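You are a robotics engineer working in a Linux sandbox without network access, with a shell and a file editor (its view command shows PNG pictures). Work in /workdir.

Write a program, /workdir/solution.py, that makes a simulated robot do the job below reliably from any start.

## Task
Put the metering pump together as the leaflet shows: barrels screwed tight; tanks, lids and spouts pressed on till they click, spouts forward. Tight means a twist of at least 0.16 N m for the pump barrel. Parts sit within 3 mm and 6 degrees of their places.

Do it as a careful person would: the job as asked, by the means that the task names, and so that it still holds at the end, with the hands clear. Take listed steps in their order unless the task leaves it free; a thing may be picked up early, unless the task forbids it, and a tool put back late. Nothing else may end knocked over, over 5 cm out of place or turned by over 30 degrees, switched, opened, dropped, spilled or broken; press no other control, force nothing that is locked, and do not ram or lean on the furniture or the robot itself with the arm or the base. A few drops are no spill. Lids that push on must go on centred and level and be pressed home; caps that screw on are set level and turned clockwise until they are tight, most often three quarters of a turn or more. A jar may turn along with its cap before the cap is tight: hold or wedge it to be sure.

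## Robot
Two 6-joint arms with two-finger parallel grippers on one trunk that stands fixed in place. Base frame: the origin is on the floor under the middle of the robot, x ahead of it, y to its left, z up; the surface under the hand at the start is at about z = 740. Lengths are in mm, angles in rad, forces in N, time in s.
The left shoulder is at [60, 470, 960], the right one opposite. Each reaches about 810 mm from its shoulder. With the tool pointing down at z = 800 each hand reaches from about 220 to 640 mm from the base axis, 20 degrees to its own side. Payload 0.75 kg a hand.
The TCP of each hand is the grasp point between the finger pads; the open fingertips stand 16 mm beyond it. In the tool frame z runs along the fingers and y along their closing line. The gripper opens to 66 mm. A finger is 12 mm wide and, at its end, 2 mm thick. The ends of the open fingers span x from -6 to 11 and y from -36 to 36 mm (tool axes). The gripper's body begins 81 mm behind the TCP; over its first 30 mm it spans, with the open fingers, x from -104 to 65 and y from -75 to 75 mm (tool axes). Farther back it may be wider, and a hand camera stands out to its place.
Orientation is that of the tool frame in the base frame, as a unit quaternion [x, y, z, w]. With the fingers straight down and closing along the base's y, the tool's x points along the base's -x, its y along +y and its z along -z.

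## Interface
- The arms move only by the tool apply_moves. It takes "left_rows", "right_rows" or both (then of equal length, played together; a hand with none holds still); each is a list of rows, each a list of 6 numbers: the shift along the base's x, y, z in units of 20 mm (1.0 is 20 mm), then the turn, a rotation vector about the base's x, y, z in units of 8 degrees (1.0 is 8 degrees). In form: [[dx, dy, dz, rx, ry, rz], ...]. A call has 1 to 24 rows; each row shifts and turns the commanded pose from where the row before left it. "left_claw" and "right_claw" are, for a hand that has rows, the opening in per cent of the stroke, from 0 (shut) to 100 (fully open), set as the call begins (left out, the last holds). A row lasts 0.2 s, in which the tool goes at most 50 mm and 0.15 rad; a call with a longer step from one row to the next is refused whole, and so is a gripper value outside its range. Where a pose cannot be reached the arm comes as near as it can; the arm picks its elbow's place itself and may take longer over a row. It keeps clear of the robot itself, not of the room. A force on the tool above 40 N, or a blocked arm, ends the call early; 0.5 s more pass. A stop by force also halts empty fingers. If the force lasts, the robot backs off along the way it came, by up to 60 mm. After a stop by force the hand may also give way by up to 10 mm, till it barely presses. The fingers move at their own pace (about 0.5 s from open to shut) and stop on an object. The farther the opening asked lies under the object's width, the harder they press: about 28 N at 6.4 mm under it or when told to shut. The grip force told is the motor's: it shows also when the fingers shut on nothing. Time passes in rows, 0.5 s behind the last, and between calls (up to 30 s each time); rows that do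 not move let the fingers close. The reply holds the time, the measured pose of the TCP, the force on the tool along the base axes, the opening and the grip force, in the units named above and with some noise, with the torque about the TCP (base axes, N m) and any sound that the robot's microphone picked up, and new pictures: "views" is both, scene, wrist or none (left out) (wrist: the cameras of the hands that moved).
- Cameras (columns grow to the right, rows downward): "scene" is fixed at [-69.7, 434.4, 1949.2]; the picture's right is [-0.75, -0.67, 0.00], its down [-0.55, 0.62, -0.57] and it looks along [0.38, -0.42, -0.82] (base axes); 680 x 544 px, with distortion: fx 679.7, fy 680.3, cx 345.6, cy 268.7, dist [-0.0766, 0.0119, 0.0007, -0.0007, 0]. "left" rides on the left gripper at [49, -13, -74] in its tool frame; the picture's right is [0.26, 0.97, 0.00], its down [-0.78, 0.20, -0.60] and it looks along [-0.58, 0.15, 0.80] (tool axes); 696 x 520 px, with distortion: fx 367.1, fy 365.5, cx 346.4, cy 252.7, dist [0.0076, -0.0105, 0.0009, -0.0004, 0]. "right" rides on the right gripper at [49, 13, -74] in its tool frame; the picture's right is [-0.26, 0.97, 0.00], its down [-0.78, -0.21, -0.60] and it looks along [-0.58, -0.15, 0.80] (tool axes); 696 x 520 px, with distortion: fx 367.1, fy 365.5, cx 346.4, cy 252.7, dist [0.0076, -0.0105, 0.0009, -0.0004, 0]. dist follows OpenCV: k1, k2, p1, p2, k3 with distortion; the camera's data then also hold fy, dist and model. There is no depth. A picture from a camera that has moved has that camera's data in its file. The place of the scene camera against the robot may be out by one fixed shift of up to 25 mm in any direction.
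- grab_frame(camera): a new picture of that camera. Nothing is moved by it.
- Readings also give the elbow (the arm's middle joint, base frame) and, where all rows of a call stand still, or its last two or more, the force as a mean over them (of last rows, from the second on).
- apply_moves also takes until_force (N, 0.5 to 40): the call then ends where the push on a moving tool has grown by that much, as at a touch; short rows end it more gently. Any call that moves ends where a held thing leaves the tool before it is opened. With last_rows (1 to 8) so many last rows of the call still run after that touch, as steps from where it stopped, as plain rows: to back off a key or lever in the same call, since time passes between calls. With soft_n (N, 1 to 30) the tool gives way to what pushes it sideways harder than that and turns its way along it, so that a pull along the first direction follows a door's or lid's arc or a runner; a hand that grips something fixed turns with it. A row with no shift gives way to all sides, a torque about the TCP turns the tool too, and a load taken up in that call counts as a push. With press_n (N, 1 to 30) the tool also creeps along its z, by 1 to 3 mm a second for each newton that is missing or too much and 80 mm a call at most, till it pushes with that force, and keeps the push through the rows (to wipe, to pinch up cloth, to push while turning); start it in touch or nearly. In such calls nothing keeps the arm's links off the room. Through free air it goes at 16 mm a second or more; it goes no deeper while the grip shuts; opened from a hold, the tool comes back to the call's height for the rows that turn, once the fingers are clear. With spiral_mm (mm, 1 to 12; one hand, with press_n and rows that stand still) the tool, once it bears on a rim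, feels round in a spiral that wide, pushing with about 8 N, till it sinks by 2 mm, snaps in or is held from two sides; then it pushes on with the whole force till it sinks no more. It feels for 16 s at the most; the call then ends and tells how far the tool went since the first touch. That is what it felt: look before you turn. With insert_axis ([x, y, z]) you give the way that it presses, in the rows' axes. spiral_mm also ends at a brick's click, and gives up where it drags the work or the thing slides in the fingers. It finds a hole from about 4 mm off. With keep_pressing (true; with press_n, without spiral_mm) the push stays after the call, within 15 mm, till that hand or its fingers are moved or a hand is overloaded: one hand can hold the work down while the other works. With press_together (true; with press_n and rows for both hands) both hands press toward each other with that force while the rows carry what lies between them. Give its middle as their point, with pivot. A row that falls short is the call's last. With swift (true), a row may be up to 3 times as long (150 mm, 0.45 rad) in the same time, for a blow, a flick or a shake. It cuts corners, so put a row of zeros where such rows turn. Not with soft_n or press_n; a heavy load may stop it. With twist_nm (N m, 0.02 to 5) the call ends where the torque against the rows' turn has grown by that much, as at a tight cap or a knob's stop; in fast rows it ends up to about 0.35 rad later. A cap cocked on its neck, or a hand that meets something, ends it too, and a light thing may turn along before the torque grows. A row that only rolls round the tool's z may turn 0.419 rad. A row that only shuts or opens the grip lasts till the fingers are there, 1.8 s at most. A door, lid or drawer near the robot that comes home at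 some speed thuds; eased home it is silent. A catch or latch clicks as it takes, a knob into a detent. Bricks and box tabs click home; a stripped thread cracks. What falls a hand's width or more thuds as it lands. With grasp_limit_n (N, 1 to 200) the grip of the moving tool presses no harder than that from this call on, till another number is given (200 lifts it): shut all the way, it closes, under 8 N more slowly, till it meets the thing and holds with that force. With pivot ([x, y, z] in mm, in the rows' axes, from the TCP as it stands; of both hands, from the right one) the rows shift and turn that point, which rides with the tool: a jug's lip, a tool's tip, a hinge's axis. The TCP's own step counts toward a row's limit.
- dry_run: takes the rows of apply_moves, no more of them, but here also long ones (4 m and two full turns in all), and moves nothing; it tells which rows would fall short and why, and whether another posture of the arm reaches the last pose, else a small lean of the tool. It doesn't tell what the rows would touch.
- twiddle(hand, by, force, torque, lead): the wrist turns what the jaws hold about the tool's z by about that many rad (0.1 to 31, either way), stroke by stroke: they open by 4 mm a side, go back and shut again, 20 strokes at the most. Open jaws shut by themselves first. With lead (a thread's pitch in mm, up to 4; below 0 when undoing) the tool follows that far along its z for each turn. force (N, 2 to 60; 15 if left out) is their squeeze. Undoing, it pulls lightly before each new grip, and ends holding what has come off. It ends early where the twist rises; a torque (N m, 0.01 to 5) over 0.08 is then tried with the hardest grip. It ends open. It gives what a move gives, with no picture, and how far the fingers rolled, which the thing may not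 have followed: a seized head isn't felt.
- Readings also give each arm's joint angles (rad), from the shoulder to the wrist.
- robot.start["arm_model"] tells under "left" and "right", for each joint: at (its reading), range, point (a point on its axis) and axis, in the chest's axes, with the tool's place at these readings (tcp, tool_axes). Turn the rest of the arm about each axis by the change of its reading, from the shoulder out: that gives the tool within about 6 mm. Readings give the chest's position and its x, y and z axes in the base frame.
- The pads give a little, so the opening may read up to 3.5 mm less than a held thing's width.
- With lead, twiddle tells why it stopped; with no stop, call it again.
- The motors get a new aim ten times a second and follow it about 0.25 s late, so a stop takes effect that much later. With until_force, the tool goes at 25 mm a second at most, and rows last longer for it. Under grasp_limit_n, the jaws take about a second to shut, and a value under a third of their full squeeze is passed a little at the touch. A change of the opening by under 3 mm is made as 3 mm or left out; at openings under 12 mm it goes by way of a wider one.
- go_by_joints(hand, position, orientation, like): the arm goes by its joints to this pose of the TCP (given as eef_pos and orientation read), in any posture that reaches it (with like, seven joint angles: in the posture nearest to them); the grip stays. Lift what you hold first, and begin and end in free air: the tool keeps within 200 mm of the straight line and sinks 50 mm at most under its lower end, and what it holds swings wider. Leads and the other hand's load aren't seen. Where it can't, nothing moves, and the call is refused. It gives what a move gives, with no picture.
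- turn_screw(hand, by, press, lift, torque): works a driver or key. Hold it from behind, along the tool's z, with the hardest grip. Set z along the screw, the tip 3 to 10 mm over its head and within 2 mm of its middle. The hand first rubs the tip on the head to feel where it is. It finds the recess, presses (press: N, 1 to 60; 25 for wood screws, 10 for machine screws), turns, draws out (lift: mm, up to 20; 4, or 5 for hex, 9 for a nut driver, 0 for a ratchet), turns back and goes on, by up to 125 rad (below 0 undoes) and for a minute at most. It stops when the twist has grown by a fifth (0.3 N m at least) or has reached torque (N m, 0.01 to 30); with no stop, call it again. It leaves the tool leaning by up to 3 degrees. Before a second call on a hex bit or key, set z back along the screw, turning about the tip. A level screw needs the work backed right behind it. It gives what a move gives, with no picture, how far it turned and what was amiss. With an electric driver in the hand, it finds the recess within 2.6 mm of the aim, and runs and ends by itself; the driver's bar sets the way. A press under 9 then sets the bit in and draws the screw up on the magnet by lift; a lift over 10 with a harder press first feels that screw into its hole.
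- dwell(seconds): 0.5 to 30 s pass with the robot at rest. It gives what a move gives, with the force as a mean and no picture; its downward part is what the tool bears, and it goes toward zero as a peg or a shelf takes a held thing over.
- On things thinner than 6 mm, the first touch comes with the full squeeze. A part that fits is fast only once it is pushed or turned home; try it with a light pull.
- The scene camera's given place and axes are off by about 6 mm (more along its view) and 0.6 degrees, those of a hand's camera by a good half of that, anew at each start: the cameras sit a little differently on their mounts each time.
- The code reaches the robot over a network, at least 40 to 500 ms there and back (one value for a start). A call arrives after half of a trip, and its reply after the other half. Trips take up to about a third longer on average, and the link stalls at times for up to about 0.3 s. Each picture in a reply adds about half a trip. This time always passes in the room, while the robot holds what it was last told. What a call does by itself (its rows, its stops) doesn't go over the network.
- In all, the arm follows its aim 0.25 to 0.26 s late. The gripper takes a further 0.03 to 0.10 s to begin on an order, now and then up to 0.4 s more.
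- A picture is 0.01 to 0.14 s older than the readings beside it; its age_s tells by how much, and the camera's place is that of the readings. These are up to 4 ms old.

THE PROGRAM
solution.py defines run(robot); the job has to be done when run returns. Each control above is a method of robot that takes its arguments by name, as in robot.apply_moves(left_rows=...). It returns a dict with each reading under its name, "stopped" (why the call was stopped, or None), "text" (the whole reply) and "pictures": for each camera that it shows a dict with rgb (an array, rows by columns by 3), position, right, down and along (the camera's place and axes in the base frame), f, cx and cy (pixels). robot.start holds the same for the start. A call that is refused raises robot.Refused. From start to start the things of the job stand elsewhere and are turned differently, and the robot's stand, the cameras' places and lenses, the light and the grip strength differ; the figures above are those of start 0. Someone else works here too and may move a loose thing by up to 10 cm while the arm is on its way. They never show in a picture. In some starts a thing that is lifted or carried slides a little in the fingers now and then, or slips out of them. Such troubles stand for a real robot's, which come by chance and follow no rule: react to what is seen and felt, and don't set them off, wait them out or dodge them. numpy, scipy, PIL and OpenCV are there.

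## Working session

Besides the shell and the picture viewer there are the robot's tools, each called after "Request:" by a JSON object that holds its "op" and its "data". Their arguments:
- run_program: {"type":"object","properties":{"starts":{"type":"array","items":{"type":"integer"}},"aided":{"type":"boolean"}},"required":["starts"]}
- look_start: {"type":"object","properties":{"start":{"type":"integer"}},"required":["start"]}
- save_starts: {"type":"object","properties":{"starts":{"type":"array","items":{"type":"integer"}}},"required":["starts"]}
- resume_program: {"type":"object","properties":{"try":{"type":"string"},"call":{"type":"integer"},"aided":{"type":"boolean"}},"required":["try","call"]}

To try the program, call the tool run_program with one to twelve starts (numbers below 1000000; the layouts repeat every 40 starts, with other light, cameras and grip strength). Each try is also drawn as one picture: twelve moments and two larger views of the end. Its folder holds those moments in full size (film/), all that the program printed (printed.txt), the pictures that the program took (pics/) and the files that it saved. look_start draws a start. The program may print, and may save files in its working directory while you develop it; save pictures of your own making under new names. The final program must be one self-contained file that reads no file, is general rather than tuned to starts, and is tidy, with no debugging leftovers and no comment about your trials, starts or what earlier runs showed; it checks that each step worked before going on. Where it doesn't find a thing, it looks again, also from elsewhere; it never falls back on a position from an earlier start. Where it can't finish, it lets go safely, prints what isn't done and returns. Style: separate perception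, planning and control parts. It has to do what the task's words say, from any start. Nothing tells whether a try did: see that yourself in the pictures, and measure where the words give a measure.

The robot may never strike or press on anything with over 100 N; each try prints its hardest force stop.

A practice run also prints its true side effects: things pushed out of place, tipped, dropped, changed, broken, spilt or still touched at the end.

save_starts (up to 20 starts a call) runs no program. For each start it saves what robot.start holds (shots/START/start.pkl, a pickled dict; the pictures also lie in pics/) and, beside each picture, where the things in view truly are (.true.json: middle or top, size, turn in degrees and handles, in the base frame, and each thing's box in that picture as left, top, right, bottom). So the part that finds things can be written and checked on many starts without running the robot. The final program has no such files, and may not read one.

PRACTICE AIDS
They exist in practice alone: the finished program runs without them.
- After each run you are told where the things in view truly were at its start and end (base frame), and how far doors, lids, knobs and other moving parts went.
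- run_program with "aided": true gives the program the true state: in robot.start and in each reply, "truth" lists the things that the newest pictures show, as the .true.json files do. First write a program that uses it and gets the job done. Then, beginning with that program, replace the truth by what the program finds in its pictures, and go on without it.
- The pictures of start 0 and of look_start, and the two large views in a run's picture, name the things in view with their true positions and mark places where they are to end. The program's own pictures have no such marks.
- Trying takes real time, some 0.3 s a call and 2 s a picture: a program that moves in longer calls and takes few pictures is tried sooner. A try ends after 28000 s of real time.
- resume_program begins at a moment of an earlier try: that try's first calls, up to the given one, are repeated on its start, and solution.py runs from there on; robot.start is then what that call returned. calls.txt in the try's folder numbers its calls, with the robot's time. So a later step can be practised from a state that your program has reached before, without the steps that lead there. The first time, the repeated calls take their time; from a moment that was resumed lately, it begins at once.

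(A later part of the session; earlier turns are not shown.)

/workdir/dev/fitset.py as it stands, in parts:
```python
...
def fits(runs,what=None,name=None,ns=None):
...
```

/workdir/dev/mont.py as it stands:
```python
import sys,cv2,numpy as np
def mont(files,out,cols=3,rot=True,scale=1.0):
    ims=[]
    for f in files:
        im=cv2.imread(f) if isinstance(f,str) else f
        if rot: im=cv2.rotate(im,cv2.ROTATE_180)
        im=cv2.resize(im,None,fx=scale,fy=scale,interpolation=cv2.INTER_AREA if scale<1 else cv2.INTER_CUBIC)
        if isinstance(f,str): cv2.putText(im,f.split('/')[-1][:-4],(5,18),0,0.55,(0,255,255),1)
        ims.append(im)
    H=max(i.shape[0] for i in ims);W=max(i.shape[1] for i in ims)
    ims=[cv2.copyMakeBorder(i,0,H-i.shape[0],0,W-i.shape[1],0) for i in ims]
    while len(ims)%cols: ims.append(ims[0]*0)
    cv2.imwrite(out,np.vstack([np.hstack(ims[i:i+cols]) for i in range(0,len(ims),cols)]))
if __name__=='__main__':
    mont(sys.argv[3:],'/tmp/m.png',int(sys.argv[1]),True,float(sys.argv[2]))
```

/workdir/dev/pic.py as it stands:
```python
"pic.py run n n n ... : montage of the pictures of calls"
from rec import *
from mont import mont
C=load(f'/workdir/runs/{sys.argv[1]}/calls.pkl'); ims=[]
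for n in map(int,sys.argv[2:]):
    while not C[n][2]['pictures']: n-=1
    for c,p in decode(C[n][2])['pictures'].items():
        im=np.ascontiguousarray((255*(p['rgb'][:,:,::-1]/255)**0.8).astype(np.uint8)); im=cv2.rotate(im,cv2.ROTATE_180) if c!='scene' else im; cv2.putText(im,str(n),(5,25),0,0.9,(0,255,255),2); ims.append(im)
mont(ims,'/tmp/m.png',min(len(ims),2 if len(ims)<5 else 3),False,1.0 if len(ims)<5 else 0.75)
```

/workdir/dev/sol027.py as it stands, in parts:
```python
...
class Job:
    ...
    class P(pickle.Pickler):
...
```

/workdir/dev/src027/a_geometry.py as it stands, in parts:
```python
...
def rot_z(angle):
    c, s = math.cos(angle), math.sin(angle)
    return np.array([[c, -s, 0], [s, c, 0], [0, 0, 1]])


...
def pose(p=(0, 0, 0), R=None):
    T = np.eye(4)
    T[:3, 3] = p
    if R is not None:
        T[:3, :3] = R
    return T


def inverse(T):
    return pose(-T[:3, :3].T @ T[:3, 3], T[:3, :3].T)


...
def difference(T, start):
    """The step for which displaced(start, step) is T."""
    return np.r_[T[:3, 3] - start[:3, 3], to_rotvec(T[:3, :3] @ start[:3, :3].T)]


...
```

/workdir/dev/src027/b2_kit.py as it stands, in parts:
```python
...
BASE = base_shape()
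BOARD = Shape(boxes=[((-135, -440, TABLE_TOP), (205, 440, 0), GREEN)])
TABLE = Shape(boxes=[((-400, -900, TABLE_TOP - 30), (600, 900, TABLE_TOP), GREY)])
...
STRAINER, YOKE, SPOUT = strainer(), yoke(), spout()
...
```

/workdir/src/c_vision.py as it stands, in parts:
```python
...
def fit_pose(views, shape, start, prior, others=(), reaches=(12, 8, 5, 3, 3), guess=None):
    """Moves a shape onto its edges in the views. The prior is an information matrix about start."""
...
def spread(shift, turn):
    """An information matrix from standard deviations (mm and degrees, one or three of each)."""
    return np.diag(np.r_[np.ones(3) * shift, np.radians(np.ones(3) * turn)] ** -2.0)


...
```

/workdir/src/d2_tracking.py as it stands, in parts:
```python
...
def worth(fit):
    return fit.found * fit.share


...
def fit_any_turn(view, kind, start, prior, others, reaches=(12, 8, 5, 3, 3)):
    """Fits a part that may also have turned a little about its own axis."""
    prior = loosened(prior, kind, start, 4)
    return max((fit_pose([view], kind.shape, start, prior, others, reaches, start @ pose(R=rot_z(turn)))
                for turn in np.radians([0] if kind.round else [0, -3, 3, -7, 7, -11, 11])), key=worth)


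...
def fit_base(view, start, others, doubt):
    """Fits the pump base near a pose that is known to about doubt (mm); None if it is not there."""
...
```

```bash
cd /workdir; for r in runs/027_* runs/023_*; do echo -n "$r: "; grep -h "  found" $r/log.txt | awk '{printf "%s%s=%s ", substr($3,1,1), substr($(NF-1),1,4), $NF}'; echo; done; cat dev/t_find.py | head -50; cat dev/st.py; cat dev/t_drop.py
```

```text
runs/027_start0: rtank=0.74 htank=0.72 blid=0.8 rlid=0.96 bbarr=0.89 rbarr=0.88 rrack=0.73 bpist=0.5 rpist=0.52 yyoke=0.78 sspou=0.57 sspou=0.47 sstra=0.49 sstra=0.46 ppeg=0.73 ppeg=0.61 
runs/027_start10: rtank=0.56 htank=0.8 blid=0.79 rlid=0.82 bbarr=0.75 rbarr=0.9 rrack=0.7 bpist=0.47 rpist=0.52 yyoke=0.7 sspou=0.5 sspou=0.47 sstra=0.47 sstra=0.46 ppeg=0.51 ppeg=0.49 
runs/027_start13: rtank=0.58 htank=0.66 blid=0.75 rlid=0.74 bbarr=0.85 rbarr=0.89 rrack=0.64 bpist=0.46 rpist=0.54 yyoke=0.72 sspou=0.49 sspou=0.43 sstra=0.43 sstra=0.41 ppeg=0.47 ppeg=0.44 sstra=0.71 
runs/027_start15: rtank=0.66 htank=0.73 blid=0.8 rlid=0.87 bbarr=0.87 rbarr=0.87 rrack=0.77 bpist=0.53 rpist=0.58 yyoke=0.77 sspou=0.57 sspou=0.51 sstra=0.48 sstra=0.37 ppeg=0.8 ppeg=0.65 sstra=0.42 sspou=0.57 
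runs/027_start17: rtank=0.72 htank=0.77 blid=0.72 rlid=0.76 bbarr=0.86 rbarr=0.87 rrack=0.7 bpist=0.52 rpist=0.55 yyoke=0.79 sspou=0.53 sspou=0.51 sstra=0.54 sstra=0.53 ppeg=0.63 ppeg=0.47 bbarr=0.88 bbarr=0.8 bbarr=0.76 bbarr=0.73 bbarr=0.76 bbarr=0.72 bbarr=0.74 bbarr=0.71 bbarr=0.7 bbarr=0.72 bbarr=0.69 
runs/027_start2: rtank=0.7 htank=0.85 blid=0.67 rlid=0.87 bbarr=0.85 rbarr=0.89 rrack=0.62 bpist=0.46 rpist=0.63 yyoke=0.77 sspou=0.52 sspou=0.56 sstra=0.48 sstra=0.45 ppeg=0.66 ppeg=0.22 
runs/027_start20: rtank=0.79 htank=0.8 blid=0.85 rlid=0.8 bbarr=0.84 rbarr=0.84 rrack=0.68 bpist=0.5 rpist=0.57 yyoke=0.77 sspou=0.58 sspou=0.51 sstra=0.62 sstra=0.47 ppeg=0.71 ppeg=0.58 yyoke=0.82 
runs/027_start8: rtank=0.74 htank=0.78 blid=0.76 rlid=0.79 bbarr=0.91 rbarr=0.91 rrack=0.67 bpist=0.48 rpist=0.47 yyoke=0.81 sspou=0.66 sspou=0.53 sstra=0.48 sstra=0.37 ppeg=0.74 ppeg=0.61 rtank=0.78 
runs/023_start0: rtank=0.66 htank=0.72 blid=0.75 rlid=0.95 bbarr=0.89 rbarr=0.92 rrack=0.74 bpist=0.53 rpist=0.52 yyoke=0.76 sspou=0.52 sspou=0.47 sstra=0.47 sstra=0.44 ppeg=0.65 ppeg=0.62 sstra=0.74 
runs/023_start13: rtank=0.65 htank=0.63 blid=0.73 rlid=0.71 bbarr=0.9 rbarr=0.88 rrack=0.64 bpist=0.47 rpist=0.53 yyoke=0.74 sspou=0.49 sspou=0.46 sstra=0.44 sstra=0.34 ppeg=0.55 ppeg=0.49 
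runs/023_start15: rtank=0.67 htank=0.66 blid=0.8 rlid=0.87 bbarr=0.88 rbarr=0.86 rrack=0.75 bpist=0.54 rpist=0.58 yyoke=0.74 sspou=0.58 sspou=0.53 sstra=0.47 sstra=0.35 ppeg=0.77 ppeg=0.67 
runs/023_start17: rtank=0.67 htank=0.77 blid=0.72 rlid=0.75 bbarr=0.75 rbarr=0.87 rrack=0.7 bpist=0.51 rpist=0.56 yyoke=0.79 sspou=0.51 sspou=0.28 sstra=0.51 sstra=0.49 ppeg=0.57 ppeg=0.45 bbarr=0.88 
runs/023_start2: rtank=0.7 htank=0.83 blid=0.68 rlid=0.86 bbarr=0.86 rbarr=0.86 rrack=0.73 bpist=0.49 rpist=0.52 yyoke=0.78 sspou=0.52 sspou=0.55 sstra=0.5 sstra=0.49 ppeg=0.78 ppeg=0.16 sspou=0.48 
runs/023_start20: rtank=0.77 htank=0.77 blid=0.86 rlid=0.77 bbarr=0.83 rbarr=0.8 rrack=0.64 bpist=0.49 rpist=0.57 yyoke=0.79 sspou=0.58 sspou=0.53 sstra=0.59 sstra=0.42 ppeg=0.76 ppeg=0.57 sspou=0.5 
runs/023_start4: rtank=0.79 htank=0.8 blid=0.69 rlid=0.64 bbarr=0.91 rbarr=0.88 rrack=0.69 bpist=0.57 rpist=0.58 yyoke=0.8 sspou=0.53 sspou=0.47 sstra=0.46 sstra=0.44 ppeg=0.71 ppeg=0.52 
runs/023_start9: rtank=0.75 htank=0.78 blid=0.87 rlid=0.89 bbarr=0.85 rbarr=0.91 rrack=0.69 bpist=0.49 rpist=0.55 yyoke=0.79 sspou=0.62 sspou=0.49 sstra=0.54 sstra=0.44 ppeg=0.69 ppeg=0.0 
from views1 import *
from fake import kind_of,true_pose
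import os
V='-v' in sys.argv
if V: TRACE.append(print)
else: TRACE.append(lambda *a: a[0]=='  found' and print(a[1],a[2],end=' '))
for k in [a for a in sys.argv[1:] if a[0]!='-']:
    if not os.path.exists(f'/tmp/s{k}.pkl'):
        views,T=get(f'010_start{k}'); pickle.dump(([v for v in views if v.tag in('base','survey')],T),open(f'/tmp/s{k}.pkl','wb'))
    views,T=pickle.load(open(f'/tmp/s{k}.pkl','rb')); t0=time.time(); print('=====',k,len(views))
    f=search_leaflet(views); print('leaflet',round(f.share,2),move(f.pose,[0,0,282])[:2],round(np.degrees(yaw_of(f.pose))),[(t['c'],t['yaw']+90) for t in T if 'leaflet' in t['name']],round(time.time()-t0,1))
    bodies=[(BASE,pose()),(BOARD,pose()),(TABLE,pose()),(LEAFLET,f.pose)]
    S=LEAFLET_STEPS
    for kind in S[2]+S[3]+S[0]+[RACK]+S[4]+S[5]+S[6]+S[1]+[PEG]*3:
        t0=time.time(); P=find_thing(views,kind,bodies)
        if P is None: print('NONE',round(time.time()-t0,1)); continue
        bodies.append((kind.shape,P)); c=move(P,kind.shape.centre); ts=[t for t in T if kind_of(t) is kind]
        t=min(ts,key=lambda t:np.linalg.norm(t['c']-c)) if ts else None
        print(c,*(('err',c-t['c'],'tilt',round(np.degrees(tilt_of(P))),t['tilt'],*(('yaw',round(np.degrees(wrap(yaw_of(P)-yaw_of(true_pose(t)))))) if not kind.round else ())) if t else ()),f'{time.time()-t0:.1f}s')
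"load a saved job state with a dev build"
import sys,os,types,pickle,gzip
sys.path.insert(0,'/workdir/dev')
from rec import *
def build(path='/workdir/solution.py'):
    m=types.ModuleType('sol'); g=m.__dict__; sys.modules['sol']=m
    exec(compile(open(path).read(),path,'exec'),g); return g
def state(g,run,call,robot=None):
    return g['_load'](robot,f'/workdir/runs/{run}/state_{call}.pkl')
"random dropped poses: can they be planned?"
from t_plan import *
rng=np.random.default_rng(int(sys.argv[1])); names=sys.argv[2].split(',')
for rep in range(int(sys.argv[3])):
  for name in names:
    k=int(rng.integers(40)); B,T=layout(k); arms=[FakeArm(h,B) for h in('left','right')]; W=true_world(T); kind=KINDS[name.replace('_',' ')]
    while True:
        steps=W.open_steps(); step=sorted(steps[0],key=lambda t:t[1]*(1 if t[0] is SPOUT or B[1]>=0 else -1)); kd,side=step[0]
        p=[p for p in W.parts if p.kind is kd and not p.mounted][0]
        if kd is kind and not(len(step)>1 and step[1][0] is kind and rng.random()<0.5): break
        p.pose=W.seat(kd,side); p.side=side
    p.pose=None; sp=Space(W.bodies()[:1]+W.bodies()[3:]); up=kind.ups[rng.integers(1,len(kind.ups))]
    while True:
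        R=kind.resting(up); xy=np.array([rng.uniform(-125,190),rng.uniform(100,380)*(1 if kind in(SPOUT,YOKE) or kind.colour==BLUE else -1)]); P=shifted(R[rng.integers(len(R))],[*xy,0])
        if sp.part_clearance(kind.shape,P)>3: break
    p.pose=P; t0=time.time(); seat=seat_station(W,p,side); way=plan_way(arms,W,p,seat); room=None
    if not way: room=plan_room(arms,W,p,seat)
    print(name,side,k,B[:2].astype(int),up,xy.astype(int),'>'.join(f"{a.arm.hand[0]}{np.degrees(np.arctan2(-a.grasp.tool[2,0],-a.grasp.tool[2,2])):.0f}" for a in way.visits[::2])+f' {way.cost:.0f}' if way else 'room' if room else 'FAIL',f'{time.time()-t0:.0f}s',flush=True)
```

```bash
cd /workdir; grep -h " reached" runs/02[3-7]_*/log.txt | python -c "
import sys,re,numpy as np
a=np.array([[float(x) for x in re.findall(r'-?\d+\.?\d*',l.split('reached')[1])] for l in sys.stdin])
n=np.linalg.norm(a[:,:3],axis=1); print(len(n),np.sort(n)[::-1][:25].round(1),np.median(n))"
grep -n "TROUBLE\|=====" runs/027_start15/log.txt | cut -c1-220 | tail -32; grep -h "refit spout" runs/027_*/log.txt | cut -c1-130
```

```text
225 [15.1  5.3  4.1  3.6  3.6  3.5  3.2  3.2  3.1  3.   2.8  2.7  2.7  2.7
  2.7  2.6  2.6  2.3  2.3  2.2  2.1  2.1  2.1  2.1  2. ] 1.0830512453249845
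31:[54] ===== blue barrel 1 0.1 [('left', 10, 32.5, [36, 191, 0]), ('left', 10, 32.5, [-18, 45, 30])]
125:[180] ===== red barrel -1 0.0 [('right', 0, 28.5, [59, -394, -1]), ('right', 0, 28.5, [-17, -45, 29])]
205:[291] ===== strainer 1 0.7 [('right', 20, 12, [191, -317, 0]), ('right', 20, 12, [51, 45, 29])]
246:[334] ===== strainer -1 20.4 [('right', -130, 12, [91, -253, 29]), ('right', -130, 12, [78, -300, 5]), ('right', 50, 12, [78, -300, 5]), ('right', 50, 12, [51, -44, 29])]
254:[340] TROUBLE the strainer is no longer where it was
257:[349] ===== strainer -1 0.0 [('right', 0, 12, [91, -253, 0]), ('right', 0, 12, [51, -44, 29])]
296:[389] ===== resin tank 1 0.3 [('left', 30, 56, [192, 181, 0]), ('left', 30, 56, [52, 45, 29])]
335:[433] ===== hardener tank -1 0.0 [('right', 10, 44, [144, -381, -1]), ('right', 10, 44, [52, -45, 30])]
371:[476] ===== blue lid 1 1.5 [('left', 20, 57.6, [130, 362, 0]), ('left', 20, 57.6, [52, 45, 118])]
403:[509] ===== red lid -1 0.5 [('right', 10, 45.6, [73, -159, 0]), ('right', 10, 45.6, [52, -45, 118])]
444:[553] ===== blue piston 1 0.2 [('right', 10, 12, [-64, -200, 0]), ('right', 10, 12, [-18, 45, 40])]
489:[600] ===== red piston -1 0.0 [('right', 0, 12, [-64, -260, 0]), ('right', 0, 12, [-17, -44, 40])]
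534:[650] ===== yoke 0 1.1 [('left', 25, 34, [-5, 385, 0]), ('left', 25, 34, [-17, 0, 114])]
578:[696] ===== spout -1 2.2 [('left', 35, 20, [118, 223, 0]), ('left', 35, 20, [-67, -20, 29])]
587:[711] TROUBLE the left arm was stopped (stopped in row 7 (left hand): the held thing left the tool; the commanded pose is now the measured one)
589:[711] TROUBLE the spout slipped out of the fingers
593:[720] ===== spout -1 2.4 [('left', 35, 20, [-71, 386, 0]), ('left', 35, 20, [-67, -20, 29])]
650:[783] ===== spout 1 22.9 [('left', 110, 20, [134, 217, 9]), ('left', 110, 20, [20, 349, 9]), ('left', 50, 20, [20, 349, 9]), ('left', 50, 20, [171, 192, 0]), ('left', 35, 20, [171, 192, 0]), ('left', 35, 20, [-67, 20
669:[811] ===== spout 1 11.1 [('left', 50, 20, [18, 349, 9]), ('left', 50, 20, [171, 192, 0]), ('left', 35, 20, [171, 192, 0]), ('left', 35, 20, [-67, 20, 29])]
687:[838] ===== spout 1 2.4 [('left', 35, 20, [173, 189, 0]), ('left', 35, 20, [-67, 20, 29])]
708:[861] TROUBLE the spout has slid in the fingers
718:[873] ===== spout 1 2.2 [('right', 35, 20, [-70, 192, 0]), ('right', 35, 20, [-67, 20, 29])]
737:[896] TROUBLE the spout has slid in the fingers
755:[917] ===== spout 1 3.6 [('right', 35, 20, [179, -188, -2]), ('right', 35, 20, [-67, 21, 29])]
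775:[939] TROUBLE the spout has slid in the fingers
787:[954] ===== spout 1 5.4 [('right', 35, 20, [171, -191, -1]), ('right', 35, 20, [-67, 20, 29])]
809:[978] TROUBLE the spout has slid in the fingers
820:[992] ===== spout 1 7.2 [('right', 35, 20, [171, -190, -1]), ('right', 35, 20, [-69, 192, 0]), ('left', 35, 20, [-69, 192, 0]), ('left', 35, 20, [-67, 20, 30])]
837:[1018] ===== spout 1 3.4 [('left', 35, 20, [-67, 193, 0]), ('left', 35, 20, [-67, 20, 30])]
856:[1042] TROUBLE the spout has slid in the fingers
866:[1055] ===== spout 1 5.2 [('left', 35, 20, [171, 288, -1]), ('left', 35, 20, [-67, 20, 29])]
885:[1076] TROUBLE the spout has slid in the fingers
[58]    refit spout 0.0 0.0 0 False [0. 0. 0. 0. 0. 0.]
[58]    refit spout 0.5 0.63 98 True [ 0.22  0.22 -0.07  0.1  -0.32 -5.46]
[414]    refit spout 0.47 0.68 34 True [-0.42 -0.24 -0.02 -0.04 -0.04 -0.18]
[505]    refit spout 0.51 0.65 64 True [-0.8   0.78 -0.01  0.05  0.07 -0.11]
[505]    refit spout 0.0 0.0 0 False [0. 0. 0. 0. 0. 0.]
[661]    refit spout 0.89 1.0 12 False [ 0.11  1.25 -0.05 -0.    0.03  0.  ]
[708]    refit spout 0.55 0.71 75 True [-0.98  1.06  0.13 -0.03  0.09 -0.13]
[708]    refit spout 0.56 0.76 81 True [ -0.98   0.44  -0.28  -0.11   0.22 -10.34]
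[711]    refit spout 0.61 0.73 94 True [-0.33  1.    0.12 -0.29  0.02 -0.43]
[779]    refit spout 0.82 0.85 86 True [-0.91 -0.18  1.11 -0.02 -0.1  -0.41]
[782]    refit spout 0.73 0.79 78 True [ 0.24 -1.07  0.49 -1.11 -0.56 -0.65]
[784]    refit spout 0.47 0.58 91 True [ 0.19  0.43  0.06  0.15 -0.1  -6.5 ]
[787]    refit spout 0.59 0.72 134 True [ -0.15   0.91  -0.17  -0.14   0.11 -10.38]
[813]    refit spout 0.57 0.69 83 True [ 0.19  0.59 -0.06  0.3   0.25  0.14]
[816]    refit spout 0.64 0.77 139 True [0.66 0.65 0.3  0.14 0.15 0.08]
[847]    refit spout 0.78 0.82 68 True [ 0.01 -0.13  0.36 -0.19 -0.67  4.82]
[850]    refit spout 0.74 0.8 57 True [ 0.15  0.11 -0.01 -0.78  1.03 -3.58]
[860]    refit spout 0.6 0.68 67 True [ 0.67 -0.2   0.09 -0.21 -0.05 -0.53]
[860]    refit spout 0.54 0.6 46 False [ 0.43 -0.08  0.32  0.2   0.11 -1.93]
[68]    refit spout 0.57 0.76 84 True [ 0.63  0.12 -0.02  0.3   0.13  0.46]
[68]    refit spout 0.55 0.71 39 True [ 0.61  0.07 -0.04  0.11  0.07  1.65]
[780]    refit spout 0.79 1.0 11 False [ 0.09 -0.74  0.03  0.01  0.15 -0.  ]
[780]    refit spout 0.0 0.0 0 False [0. 0. 0. 0. 0. 0.]
[824]    refit spout 0.51 0.67 75 True [ 0.3  -0.58  0.05 -0.42  0.1   1.06]
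[824]    refit spout 0.48 0.65 87 True [ 0.1  -0.67 -0.22  0.15 -0.01  2.  ]
[827]    refit spout 0.62 0.76 85 True [ 0.3  -0.72 -0.2  -0.   -0.04  0.8 ]
[880]    refit spout 0.89 0.95 78 True [ 0.47  0.7   0.34  0.39 -0.16  0.51]
[883]    refit spout 0.75 0.81 80 True [ 0.86 -0.25 -0.57 -0.9  -0.45  1.43]
[885]    refit spout 0.58 0.76 73 True [-0.55 -1.2  -0.15 -0.55 -0.17  1.74]
[888]    refit spout 0.48 0.61 104 True [-0.16 -1.26 -0.48  0.07 -0.11  1.31]
[927]    refit spout 0.83 0.91 76 True [ 0.92 -0.16 -0.09 -0.07 -0.16  0.03]
[930]    refit spout 0.71 0.8 77 True [ 0.81 -0.89 -0.08 -0.3  -0.03  0.17]
[937]    refit spout 0.59 0.69 69 True [ 0.07 -0.24 -0.78 -0.55 -0.11  0.88]
[937]    refit spout 0.56 0.64 39 False [-0.02 -0.01 -0.5  -0.62  0.04 -0.92]
[263]    refit spout 0.0 0.0 0 False [0. 0. 0. 0. 0. 0.]
[263]    refit spout 0.0 0.0 0 False [0. 0. 0. 0. 0. 0.]
[482]    refit spout 0.5 0.66 102 True [-1.06 -0.12 -0.28 -0.13  0.13 -0.71]
[482]    refit spout 0.53 0.73 63 True [-0.6  -0.18 -0.21  0.09 -0.08  0.29]
[793]    refit spout 0.0 0.0 0 False [0. 0. 0. 0. 0. 0.]
[793]    refit spout 0.59 0.72 114 True [-0.75  0.83 -0.16  0.08  0.03 -1.98]
[835]    refit spout 0.57 0.75 76 True [-1.07 -0.14 -0.24 -0.29  0.15  1.67]
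[835]    refit spout 0.56 0.68 77 True [-0.83 -0.58 -0.1   0.04  0.14 -1.77]
[838]    refit spout 0.54 0.68 84 True [-0.77 -0.4  -0.09 -0.34  0.06 -2.  ]
[871]    refit spout 0.73 0.78 63 True [ 0.09 -0.15  0.95 -0.23 -0.67 -7.21]
[874]    refit spout 0.75 0.82 73 True [ 0.89 -0.51  0.45  1.5   1.73 -1.5 ]
[877]    refit spout 0.56 0.66 71 True [-1.36  0.14 -0.09  0.09  0.12 -0.06]
[880]    refit spout 0.64 0.77 104 True [-1.36 -0.77 -0.43  0.2   0.15 -0.4 ]
[926]    refit spout 0.66 0.74 68 True [ 0.33 -0.01  0.64  0.01 -0.01 -0.26]
[929]    refit spout 0.63 0.74 73 True [ 1.06 -0.58  0.42 -0.68 -0.29  0.92]
[937]    refit spout 0.57 0.65 33 False [ 0.66  0.09 -0.01 -0.55  0.03 -3.2 ]
[937]    refit spout 0.61 0.69 59 True [ 0.55  0.3   0.11 -0.41 -0.23 -1.49]
[57]    refit spout 0.5 0.71 50 False [-0.28 -0.11 -0.06  0.   -0.07  0.16]
[395]    refit spout 0.68 0.92 33 False [-0.21 -0.09 -0.02  0.01 -0.01 -0.2 ]
[480]    refit spout 0.44 0.6 91 True [ 0.24 -0.08 -0.   -0.07  0.14  0.26]
[654]    refit spout 0.51 0.59 63 True [ 1.1  -0.43 -0.16  0.09 -0.14  1.03]
[654]    refit spout 0.0 0.0 0 False [0. 0. 0. 0. 0. 0.]
[699]    refit spout 0.57 0.68 74 True [-0.11 -0.55  0.   -0.1   0.08  0.07]
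[702]    refit spout 0.62 0.77 108 True [ 0.04 -0.06 -0.02 -0.2  -0.03  0.19]
[723]    refit spout 0.56 0.65 70 True [ 0.25  0.48 -0.12 -0.2  -0.21 -0.87]
[726]    refit spout 0.81 0.93 103 True [ 0.95  0.67 -0.46 -0.45 -0.3  -1.03]
[780]    refit spout 0.94 0.97 68 True [ 0.14 -0.32  0.56 -0.47 -0.13  0.81]
[783]    refit spout 0.71 0.78 78 True [ 0.04 -0.54  0.61 -1.22 -0.83  0.94]
[785]    refit spout 0.65 0.7 73 True [-0.02 -0.05 -0.05 -0.01  0.12 -0.01]
[788]    refit spout 0.73 0.8 92 False [ 0.01  0.24 -0.22  0.31  0.52 -0.64]
[814]    refit spout 0.28 0.41 107 True [-0.29 -0.13 -0.07  0.09  0.01  1.34]
[817]    refit spout 0.44 0.54 111 False [-0.32 -0.49 -0.31 -0.04  0.01 -0.07]
[841]    refit spout 0.34 0.47 61 True [-0.49 -0.09 -0.11  0.07 -0.08 -3.25]
[844]    refit spout 0.58 0.7 66 True [-0.22  0.09 -0.26 -0.04 -0.08 -4.07]
[879]    refit spout 0.24 0.37 80 True [-0.05 -0.11  0.03 -0.09  0.07 -0.59]
[882]    refit spout 0.33 0.5 127 True [-0.16  0.33  0.38  0.06  0.04 -3.17]
[920]    refit spout 0.17 0.28 72 True [-0.6  -0.24  0.03 -0.11  0.06  0.24]
[923]    refit spout 0.54 0.66 60 True [ 0.22  0.14  0.42 -0.39  0.05 -1.28]
[957]    refit spout 0.18 0.3 76 True [ 0.11 -0.66  0.04  0.03  0.04  1.24]
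[960]    refit spout 0.51 0.64 63 True [ 0.56 -0.18  0.17  0.01 -0.14 -1.43]
[995]    refit spout 0.26 0.38 68 True [-0.09 -0.41  0.04 -0.05 -0.09 -2.58]
[998]    refit spout 0.46 0.55 67 True [-0.82  0.31  0.22  0.06  0.17  3.27]
[1024]    refit spout 0.32 0.47 75 True [ 0.02 -1.31  0.03 -0.03 -0.03 -1.73]
[1027]    refit spout 0.51 0.64 97 True [ 0.13 -0.87  0.07  0.12 -0.01 -3.49]
[1058]    refit spout 0.28 0.41 73 True [-1.12 -0.01 -0.03  0.06 -0.04 -0.54]
[1061]    refit spout 0.51 0.62 57 True [-0.65  0.3   0.02 -0.17 -0.14 -1.59]
[1104]    refit spout 0.59 0.66 65 True [-0.43 -0.33  0.86  0.31  0.07  0.01]
[1107]    refit spout 0.49 0.55 74 True [-0.06 -0.58  0.34  0.47  0.39  1.3 ]
[1114]    refit spout 0.71 0.78 64 True [ 0.09 -0.53  0.42 -0.12 -0.03 -0.3 ]
[1114]    refit spout 0.47 0.52 34 False [ 0.22 -0.66  0.38 -0.27 -0.11 -3.07]
[57]    refit spout 0.61 0.76 68 True [ 0.49 -0.12 -0.09  0.15  0.29 -0.52]
[57]    refit spout 0.59 0.78 73 True [ 0.65 -0.04 -0.06  0.03  0.01 -0.12]
[188]    refit spout 0.56 0.67 112 True [ 0.14 -0.03  0.22 -0.28 -0.08 -0.41]
[188]    refit spout 0.49 0.63 65 False [-0.3  -0.02  0.01 -0.44  0.15 -4.52]
[540]    refit spout 0.0 0.0 0 False [0. 0. 0. 0. 0. 0.]
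[540]    refit spout 0.0 0.0 0 False [0. 0. 0. 0. 0. 0.]
[663]    refit spout 0.57 0.7 98 True [-0.1   0.22  0.35 -0.21 -0.16  0.04]
[663]    refit spout 0.0 0.0 0 False [0. 0. 0. 0. 0. 0.]
[703]    refit spout 0.39 0.45 69 True [-0.24  0.4  -0.    0.07 -0.1  -0.83]
[703]    refit spout 0.53 0.69 85 True [-0.54  0.33 -0.2   0.12  0.09 -0.26]
[706]    refit spout 0.58 0.7 75 True [-0.73  0.27  0.03 -0.15 -0.01  0.06]
[736]    refit spout 0.8 0.82 56 True [-0.03  0.09  0.63 -0.08 -1.3  -6.76]
[739]    refit spout 0.75 0.8 69 True [ 0.53 -0.96  0.25  1.    1.17  3.3 ]
[741]    refit spout 0.61 0.74 69 True [-0.29  0.26  0.08 -0.22  0.32  0.3 ]
[744]    refit spout 0.7 0.79 84 True [-0.25  0.48  0.1  -0.15 -0.16  0.26]
[767]    refit spout 0.5 0.63 74 True [ 0.18  0.35  0.11 -0.02  0.26 -0.07]
[770]    refit spout 0.6 0.72 104 True [0.95 0.3  0.39 0.09 0.35 0.14]
[820]    refit spout 0.73 0.77 70 True [-0.96 -0.61  0.16  0.17 -0.08  0.25]
[823]    refit spout 0.69 0.77 70 True [-0.24 -0.69 -0.13 -0.08 -0.2   1.02]
[830]    refit spout 0.63 0.69 51 True [-0.24 -0.8  -0.02 -0.2   0.03 -7.37]
[830]    refit spout 0.49 0.56 33 False [-0.23 -0.7   0.2   0.04  0.03  0.75]
[461]    refit spout 0.45 0.59 43 True [ 0.39 -0.88 -0.03 -0.15 -0.01  3.43]
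[673]    refit spout 0.49 0.58 112 True [ 0.25 -0.35  0.11 -0.39 -0.17  0.07]
[673]    refit spout 0.0 0.0 0 False [0. 0. 0. 0. 0. 0.]
[688]    refit spout 0.0 0.0 0 False [0. 0. 0. 0. 0. 0.]
[688]    refit spout 0.56 0.66 61 True [ 0.95 -0.61 -0.18 -0.01  0.4  -0.63]
[746]    refit spout 0.63 0.79 24 False [ 0.24 -0.24  0.07 -0.14  0.07 -0.03]
[746]    refit spout 0.51 0.63 73 True [ 0.72 -0.    0.12  0.11  0.2  -1.81]
[749]    refit spout 0.7 0.8 102 True [ 0.72 -0.62 -0.29 -0.35  0.04 -1.57]
[798]    refit spout 0.84 0.88 89 True [-0.48  0.35  1.02  0.09 -0.19 -2.7 ]
[801]    refit spout 0.73 0.78 68 True [ 0.36 -0.08 -0.17  0.68  1.01  2.09]
[803]    refit spout 0.54 0.68 78 True [ 0.4   0.11 -0.06 -0.04  0.11  1.68]
[806]    refit spout 0.55 0.69 100 True [ 0.26 -0.18 -0.09 -0.38  0.06  1.04]
[831]    refit spout 0.61 0.74 74 True [ 0.21  0.65 -0.06  0.09  0.36 -1.45]
[834]    refit spout 0.65 0.77 103 True [ 0.33  0.85  0.19  0.3  -0.13 -1.04]
[866]    refit spout 0.84 0.86 51 True [ 0.39 -0.12  0.38  0.28 -0.18 -0.8 ]
[869]    refit spout 0.7 0.77 73 True [ 0.43  0.21 -0.26 -0.09 -0.12  0.1 ]
[876]    refit spout 0.6 0.65 36 False [ 0.38 -0.   -0.03 -0.02  0.06 -0.31]
[876]    refit spout 0.62 0.7 58 True [ 0.44 -0.06 -0.36  0.04  0.05 -3.08]
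[56]    refit spout 0.7 0.82 49 True [ 0.07 -0.18 -0.16 -0.13 -0.07 -0.  ]
[441]    refit spout 0.5 0.65 111 True [ 0.27 -0.13 -0.02 -0.1   0.04 -0.18]
[864]    refit spout 0.67 0.83 40 True [ 0.24  0.36 -0.    0.12  0.23 -0.22]
[975]    refit spout 0.0 0.0 0 False [0. 0. 0. 0. 0. 0.]
[975]    refit spout 0.68 0.83 56 True [ 0.56  0.32 -0.09 -0.03  0.09 -0.33]
[1156]    refit spout 0.61 0.71 43 True [ 0.13  0.26  0.05 -0.26  0.12 -0.  ]
[1156]    refit spout 0.0 0.0 0 False [0. 0. 0. 0. 0. 0.]
[1200]    refit spout 0.56 0.69 39 True [ 1.05 -0.42  0.03 -0.13  0.04  0.43]
[1200]    refit spout 0.55 0.73 74 True [ 0.9   0.06  0.17 -0.03  0.02 -0.03]
[1203]    refit spout 0.73 0.83 92 True [ 1.18  0.53  0.09 -0.25  0.03  0.4 ]
```

```bash
cd /workdir; ls -la runs/02*/fits.pkl; cat > dev/t_post.py <<'E'
from fitset import *
runs=[r.split('/')[-2] for r in sorted(glob.glob('/workdir/runs/02*/fits.pkl'))]
for f in fits(runs,'refit','spout'):
    T=f['start']
    if abs(T[2,3]-30)>2 or abs(T[0,3]+68)>4 or not f['true']: continue
    v=f['view']; b0=f['others'][0][1]; t0=time.time()
    b=fit_base(v,b0,f['others'][1:]+[(SPOUT.shape,T)],0.6)
    if b is None: print('nobase'); continue
    goal=b@inverse(b0)@T; others=[(BASE,b)]+[(s,b@inverse(b0)@P if np.linalg.norm(P[:2,3])<110 and s not in (BOARD,TABLE) else P) for s,P in f['others'][1:]]
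    res=[]
    for sh,tl in((2,2),(0.7,0.5),(0.3,0.2)):
        fit=fit_any_turn(v,SPOUT,goal,spread(sh,tl),others)
        res.append(f"{np.degrees(difference(fit.pose,goal)[5]):6.1f} ({fit.share:.2f} {fit.found:3.0f} sd {np.degrees(np.sqrt(np.linalg.inv(fit.information+spread(sh,[tl,tl,30]))[5,5])):.2f})")
    allr=[fit_pose([v],SPOUT.shape,goal@pose(R=rot_z(a)),spread(0.7,[0.5,0.5,5]),others,(14,7,3)) for a in np.radians(np.arange(0,360,10))]
    k=int(np.argmax([worth(a) for a in allr]))
    print(f['run'][4:],f['n'],f"d={np.linalg.norm(v.eye-T[:3,3]):.0f} y={T[1,3]:.0f} true {f['true']['yaw']+90:6.1f}",*res,'| all',round(np.degrees(difference(allr[k].pose,goal)[5]),1),round(worth(allr[k])),round(worth(allr[0])),f'{time.time()-t0:.1f}s',flush=True)
E
cd dev; OMP_NUM_THREADS=1 timeout 560 python -u t_post.py
```

```text
-rw-r--r-- 1 agent agent 49297265 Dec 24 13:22 runs/027_start0/fits.pkl
-rw-r--r-- 1 agent agent 46960509 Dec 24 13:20 runs/027_start10/fits.pkl
-rw-r--r-- 1 agent agent 57348613 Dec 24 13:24 runs/027_start13/fits.pkl
-rw-r--r-- 1 agent agent 77875415 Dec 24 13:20 runs/027_start15/fits.pkl
-rw-r--r-- 1 agent agent 48491936 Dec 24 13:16 runs/027_start2/fits.pkl
-rw-r--r-- 1 agent agent 46685129 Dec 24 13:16 runs/027_start20/fits.pkl
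-rw-r--r-- 1 agent agent 67625339 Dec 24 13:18 runs/027_start8/fits.pkl
start0 779 d=195 y=-20 true    0.0   -0.4 (0.85  73 sd 0.25)   -0.3 (0.83  71 sd 0.25)   -0.3 (0.81  69 sd 0.21) | all -0.3 59 59 0.9s
start0 782 d=255 y=-20 true    0.0   -0.5 (0.79  61 sd 0.71)   -1.4 (0.77  60 sd 0.69)   -2.0 (0.76  59 sd 0.62) | all -1.1 48 45 0.8s
start0 847 d=190 y=20 true    1.0    4.9 (0.84  55 sd 0.66)   -2.1 (0.84  55 sd 0.42)   -2.1 (0.84  55 sd 0.26) | all 5.1 46 43 0.9s
start0 850 d=255 y=20 true    1.0   -3.8 (0.81  45 sd 1.42)    0.8 (0.81  44 sd 1.33)    0.8 (0.80  43 sd 1.61) | all -5.8 36 33 0.9s
start0 856 d=302 y=-21 true    0.0   -0.1 (0.68  46 sd 1.38)   -0.6 (0.69  47 sd 0.76)   -0.5 (0.69  47 sd 0.59) | all -0.6 33 33 0.9s
start0 856 d=284 y=20 true    1.0   -2.1 (0.60  27 sd 1.33)   -1.7 (0.59  27 sd 1.07)   -1.4 (0.61  29 sd 0.80) | all 106.4 16 14 0.7s
start10 880 d=201 y=-22 true    1.0    0.5 (0.95  76 sd 0.40)    0.7 (0.97  76 sd 0.35)    0.9 (0.94  73 sd 0.26) | all 0.7 74 74 0.9s
start10 883 d=255 y=-22 true    1.0    1.2 (0.82  66 sd 0.74)    0.3 (0.80  65 sd 0.60)   -0.0 (0.78  63 sd 0.51) | all 0.6 52 52 0.8s
start10 927 d=194 y=20 true    0.0    0.1 (0.91  69 sd 0.39)    0.1 (0.91  70 sd 0.32)    0.0 (0.91  70 sd 0.23) | all 0.1 64 64 0.9s
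start10 930 d=254 y=20 true    0.0    0.5 (0.82  62 sd 0.90)    0.1 (0.82  63 sd 0.67)    0.3 (0.82  63 sd 0.56) | all 0.0 51 51 0.9s
start10 932 d=304 y=-21 true    1.0    1.6 (0.68  48 sd 1.17)    0.2 (0.69  48 sd 0.83)    0.1 (0.71  49 sd 0.61) | all 0.2 33 33 0.8s
start10 932 d=286 y=20 true    0.0   -0.5 (0.64  25 sd 1.54)   -1.4 (0.65  26 sd 1.28)   -1.9 (0.66  27 sd 0.92) | all -1.5 16 16 0.6s
start13 871 d=195 y=-21 true   -1.0   -7.4 (0.78  49 sd 0.71)   -7.7 (0.76  48 sd 0.46)   -7.8 (0.76  48 sd 0.31) | all -19.7 34 33 0.8s
start13 874 d=255 y=-21 true   -1.0   -1.7 (0.82  61 sd 0.90)    2.1 (0.73  54 sd 0.99)    2.3 (0.74  53 sd 0.66) | all 2.9 39 32 0.7s
start13 926 d=199 y=20 true    0.0   -0.2 (0.74  50 sd 0.41)   -0.1 (0.74  51 sd 0.34)   -0.1 (0.74  51 sd 0.25) | all 17.8 38 38 1.0s
start13 929 d=256 y=20 true    0.0    1.2 (0.74  55 sd 0.95)   -0.0 (0.70  51 sd 0.77)    0.1 (0.72  54 sd 0.52) | all -1.5 43 36 0.9s
start13 931 d=284 y=20 true    0.0   -1.0 (0.63  21 sd 3.07)   -3.7 (0.63  21 sd 1.75)   -3.9 (0.63  21 sd 1.31) | all -3.9 13 13 0.7s
start13 931 d=301 y=-21 true   -1.0   -0.6 (0.73  44 sd 1.71)   -1.5 (0.70  42 sd 0.80)   -1.7 (0.73  44 sd 0.61) | all -1.6 29 29 0.9s
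start15 780 d=206 y=-20 true    0.0    0.7 (0.96  65 sd 0.42)    0.3 (0.92  63 sd 0.38)    0.2 (0.92  63 sd 0.24) | all 0.3 58 58 0.9s
start15 783 d=255 y=-20 true    0.0    0.9 (0.78  60 sd 0.79)    0.1 (0.78  61 sd 0.83)   -1.2 (0.74  55 sd 0.68) | all -0.6 42 42 0.9s
start15 1104 d=203 y=21 true  186.0   -0.1 (0.68  43 sd 0.90)    0.3 (0.68  44 sd 1.00)    0.8 (0.66  43 sd 0.98) | all -174.7 47 29 0.9s
start15 1107 d=254 y=21 true  186.0    1.4 (0.55  41 sd 3.14)    1.8 (0.53  39 sd 1.42)    2.1 (0.53  39 sd 0.99) | all -174.6 43 21 0.9s
start15 1109 d=303 y=-20 true    0.0    0.5 (0.77  50 sd 1.38)   -0.2 (0.73  47 sd 0.79)   -0.1 (0.80  51 sd 0.60) | all -0.3 39 39 0.8s
start15 1109 d=286 y=21 true  186.0   -0.8 (0.50  16 sd 12.82)   -0.0 (0.48  16 sd 29.99)   -0.2 (0.51  16 sd 13.88) | all -22.3 14 7 0.6s
start2 736 d=197 y=-20 true   -8.0   -6.9 (0.82  46 sd 0.68)   -7.2 (0.83  46 sd 0.45)   -7.3 (0.81  45 sd 0.28) | all -10.0 41 21 0.8s
start2 739 d=256 y=-20 true   -8.0    3.4 (0.84  52 sd 1.36)    4.9 (0.77  51 sd 0.86)    5.2 (0.76  50 sd 0.66) | all 5.7 41 34 0.9s
start2 820 d=199 y=21 true    1.0    0.4 (0.76  55 sd 0.58)    0.5 (0.78  56 sd 0.40)    0.6 (0.77  56 sd 0.26) | all 0.5 43 43 0.9s
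start2 823 d=256 y=21 true    1.0    1.1 (0.74  53 sd 0.80)    0.9 (0.74  53 sd 0.66)    0.9 (0.74  53 sd 0.51) | all 0.9 39 39 0.9s
start2 825 d=297 y=-20 true   -8.0   -7.1 (0.71  36 sd 1.67)   -7.3 (0.66  33 sd 0.86)   -7.4 (0.66  33 sd 0.61) | all -7.6 25 25 0.8s
start2 825 d=282 y=21 true    1.0    0.6 (0.58  19 sd 3.94)    0.8 (0.57  18 sd 1.68)    1.1 (0.57  19 sd 1.22) | all 1.0 11 11 0.7s
start20 798 d=201 y=-21 true   -2.0   -2.7 (0.88  78 sd 0.27)   -2.7 (0.88  78 sd 0.27)   -2.7 (0.88  78 sd 0.24) | all -2.7 68 68 0.9s
start20 801 d=256 y=-21 true   -2.0    0.1 (0.83  60 sd 1.07)   -1.9 (0.82  48 sd 0.62)   -2.0 (0.82  48 sd 0.64) | all -2.0 39 39 0.9s
start20 866 d=197 y=20 true    0.0   -0.8 (0.86  44 sd 0.53)    6.7 (0.77  50 sd 0.37)    6.9 (0.77  50 sd 0.27) | all 16.5 36 36 0.9s
start20 869 d=255 y=20 true    0.0    0.1 (0.78  56 sd 0.73)   -0.0 (0.78  56 sd 0.61)   -0.0 (0.78  56 sd 0.48) | all 0.2 44 41 0.8s
start20 871 d=283 y=20 true    0.0   -0.3 (0.65  24 sd 3.12)   -0.2 (0.67  24 sd 1.70)   -0.1 (0.67  24 sd 1.22) | all 1.5 16 16 0.6s
start20 871 d=300 y=-21 true   -2.0   -3.0 (0.70  41 sd 1.54)   -3.0 (0.69  40 sd 0.75)   -3.1 (0.68  40 sd 0.55) | all -3.1 29 29 0.8s
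```

```bash
cd /workdir; cat > dev/t_post.py <<'E'
from fitset import *
runs=[r.split('/')[-2] for r in sorted(glob.glob('/workdir/runs/02*/fits.pkl'))]
G={}
for f in fits(runs,'refit','spout'):
    T=f['start']
    if abs(T[2,3]-30)>2 or abs(T[0,3]+68)>4 or not f['true']: continue
    v=f['view']; b0=f['others'][0][1]
    b=fit_base(v,b0,f['others'][1:]+[(SPOUT.shape,T)],0.6)
    key=(f['run'],T[1,3]>0); g=G.setdefault(key,[])
    ref=g[0]['others'][0][1] if g else b0
    v.camera=ref@inverse(b)@v.camera; h=ref@inverse(b)@v.hand[0]; v.hand=(h,v.hand[1]); g.append(f)
for key,g in G.items():
    f=g[0]; goal=f['start']; res=[]; t0=time.time()
    for sel in ([0,1],[0,1,2]):
      for sh in (0.5,):
        vs=[g[k]['view'] for k in sel if k<len(g)]
        allr=[fit_pose(vs,SPOUT.shape,goal@pose(R=rot_z(a)),spread(sh,[0.4,0.4,3]),f['others'],(6,3,3)) for a in np.radians([*range(-20,21,4),*range(28,336,8)])]
        ya=np.array([np.degrees(difference(a.pose,goal)[5]) for a in allr]); w=np.array([worth(a) for a in allr]); k=w.argmax()
        o=np.abs(ya-ya[k])>3; k2=np.where(o,w,0).argmax()
        res.append(f"{ya[k]:6.1f} ({w[k]:.0f}) next {ya[k2]:6.1f} ({w[k2]:.0f}) |")
    print(key[0][4:],f"true {f['true']['yaw']+90:6.1f}",*res,f'{time.time()-t0:.1f}s',flush=True)
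E
cd dev; OMP_NUM_THREADS=1 timeout 560 python -u t_post.py; python pic.py 027_start13 871 874 931 
```

```text
start0 true    0.0   -0.3 (90) next   -3.4 (72) |   -0.3 (118) next   -6.1 (81) | 2.9s
start0 true    1.0    0.1 (76) next    7.0 (71) |   -1.5 (88) next    1.8 (86) | 2.7s
start10 true    1.0    0.8 (100) next   -4.2 (73) |    0.9 (132) next   -4.2 (82) | 2.6s
start10 true    0.0    0.1 (113) next   19.9 (64) |    0.1 (116) next   -4.6 (76) | 2.8s
start13 true   -1.0    3.3 (71) next  136.5 (69) |   -0.4 (89) next    3.3 (81) | 2.8s
start13 true    0.0   -0.1 (74) next    7.7 (65) |   -0.1 (79) next   -4.5 (70) | 2.7s
start15 true    0.0    0.3 (93) next  -25.9 (71) |    0.3 (145) next  -25.9 (91) | 2.6s
start15 true  186.0 -174.5 (89) next -165.0 (70) | -174.3 (96) next -164.7 (75) | 2.6s
start2 true   -8.0  -20.6 (78) next  -16.1 (75) |   -8.5 (98) next  -20.5 (89) | 2.8s
start2 true    1.0    0.6 (82) next   -3.9 (63) |    0.6 (93) next   -3.9 (72) | 2.7s
start20 true   -2.0   -2.6 (109) next   -7.3 (67) |   -2.7 (127) next   -7.3 (76) | 2.8s
start20 true    0.0   -0.5 (77) next    7.0 (65) |   -0.6 (93) next    6.9 (72) | 2.8s
```

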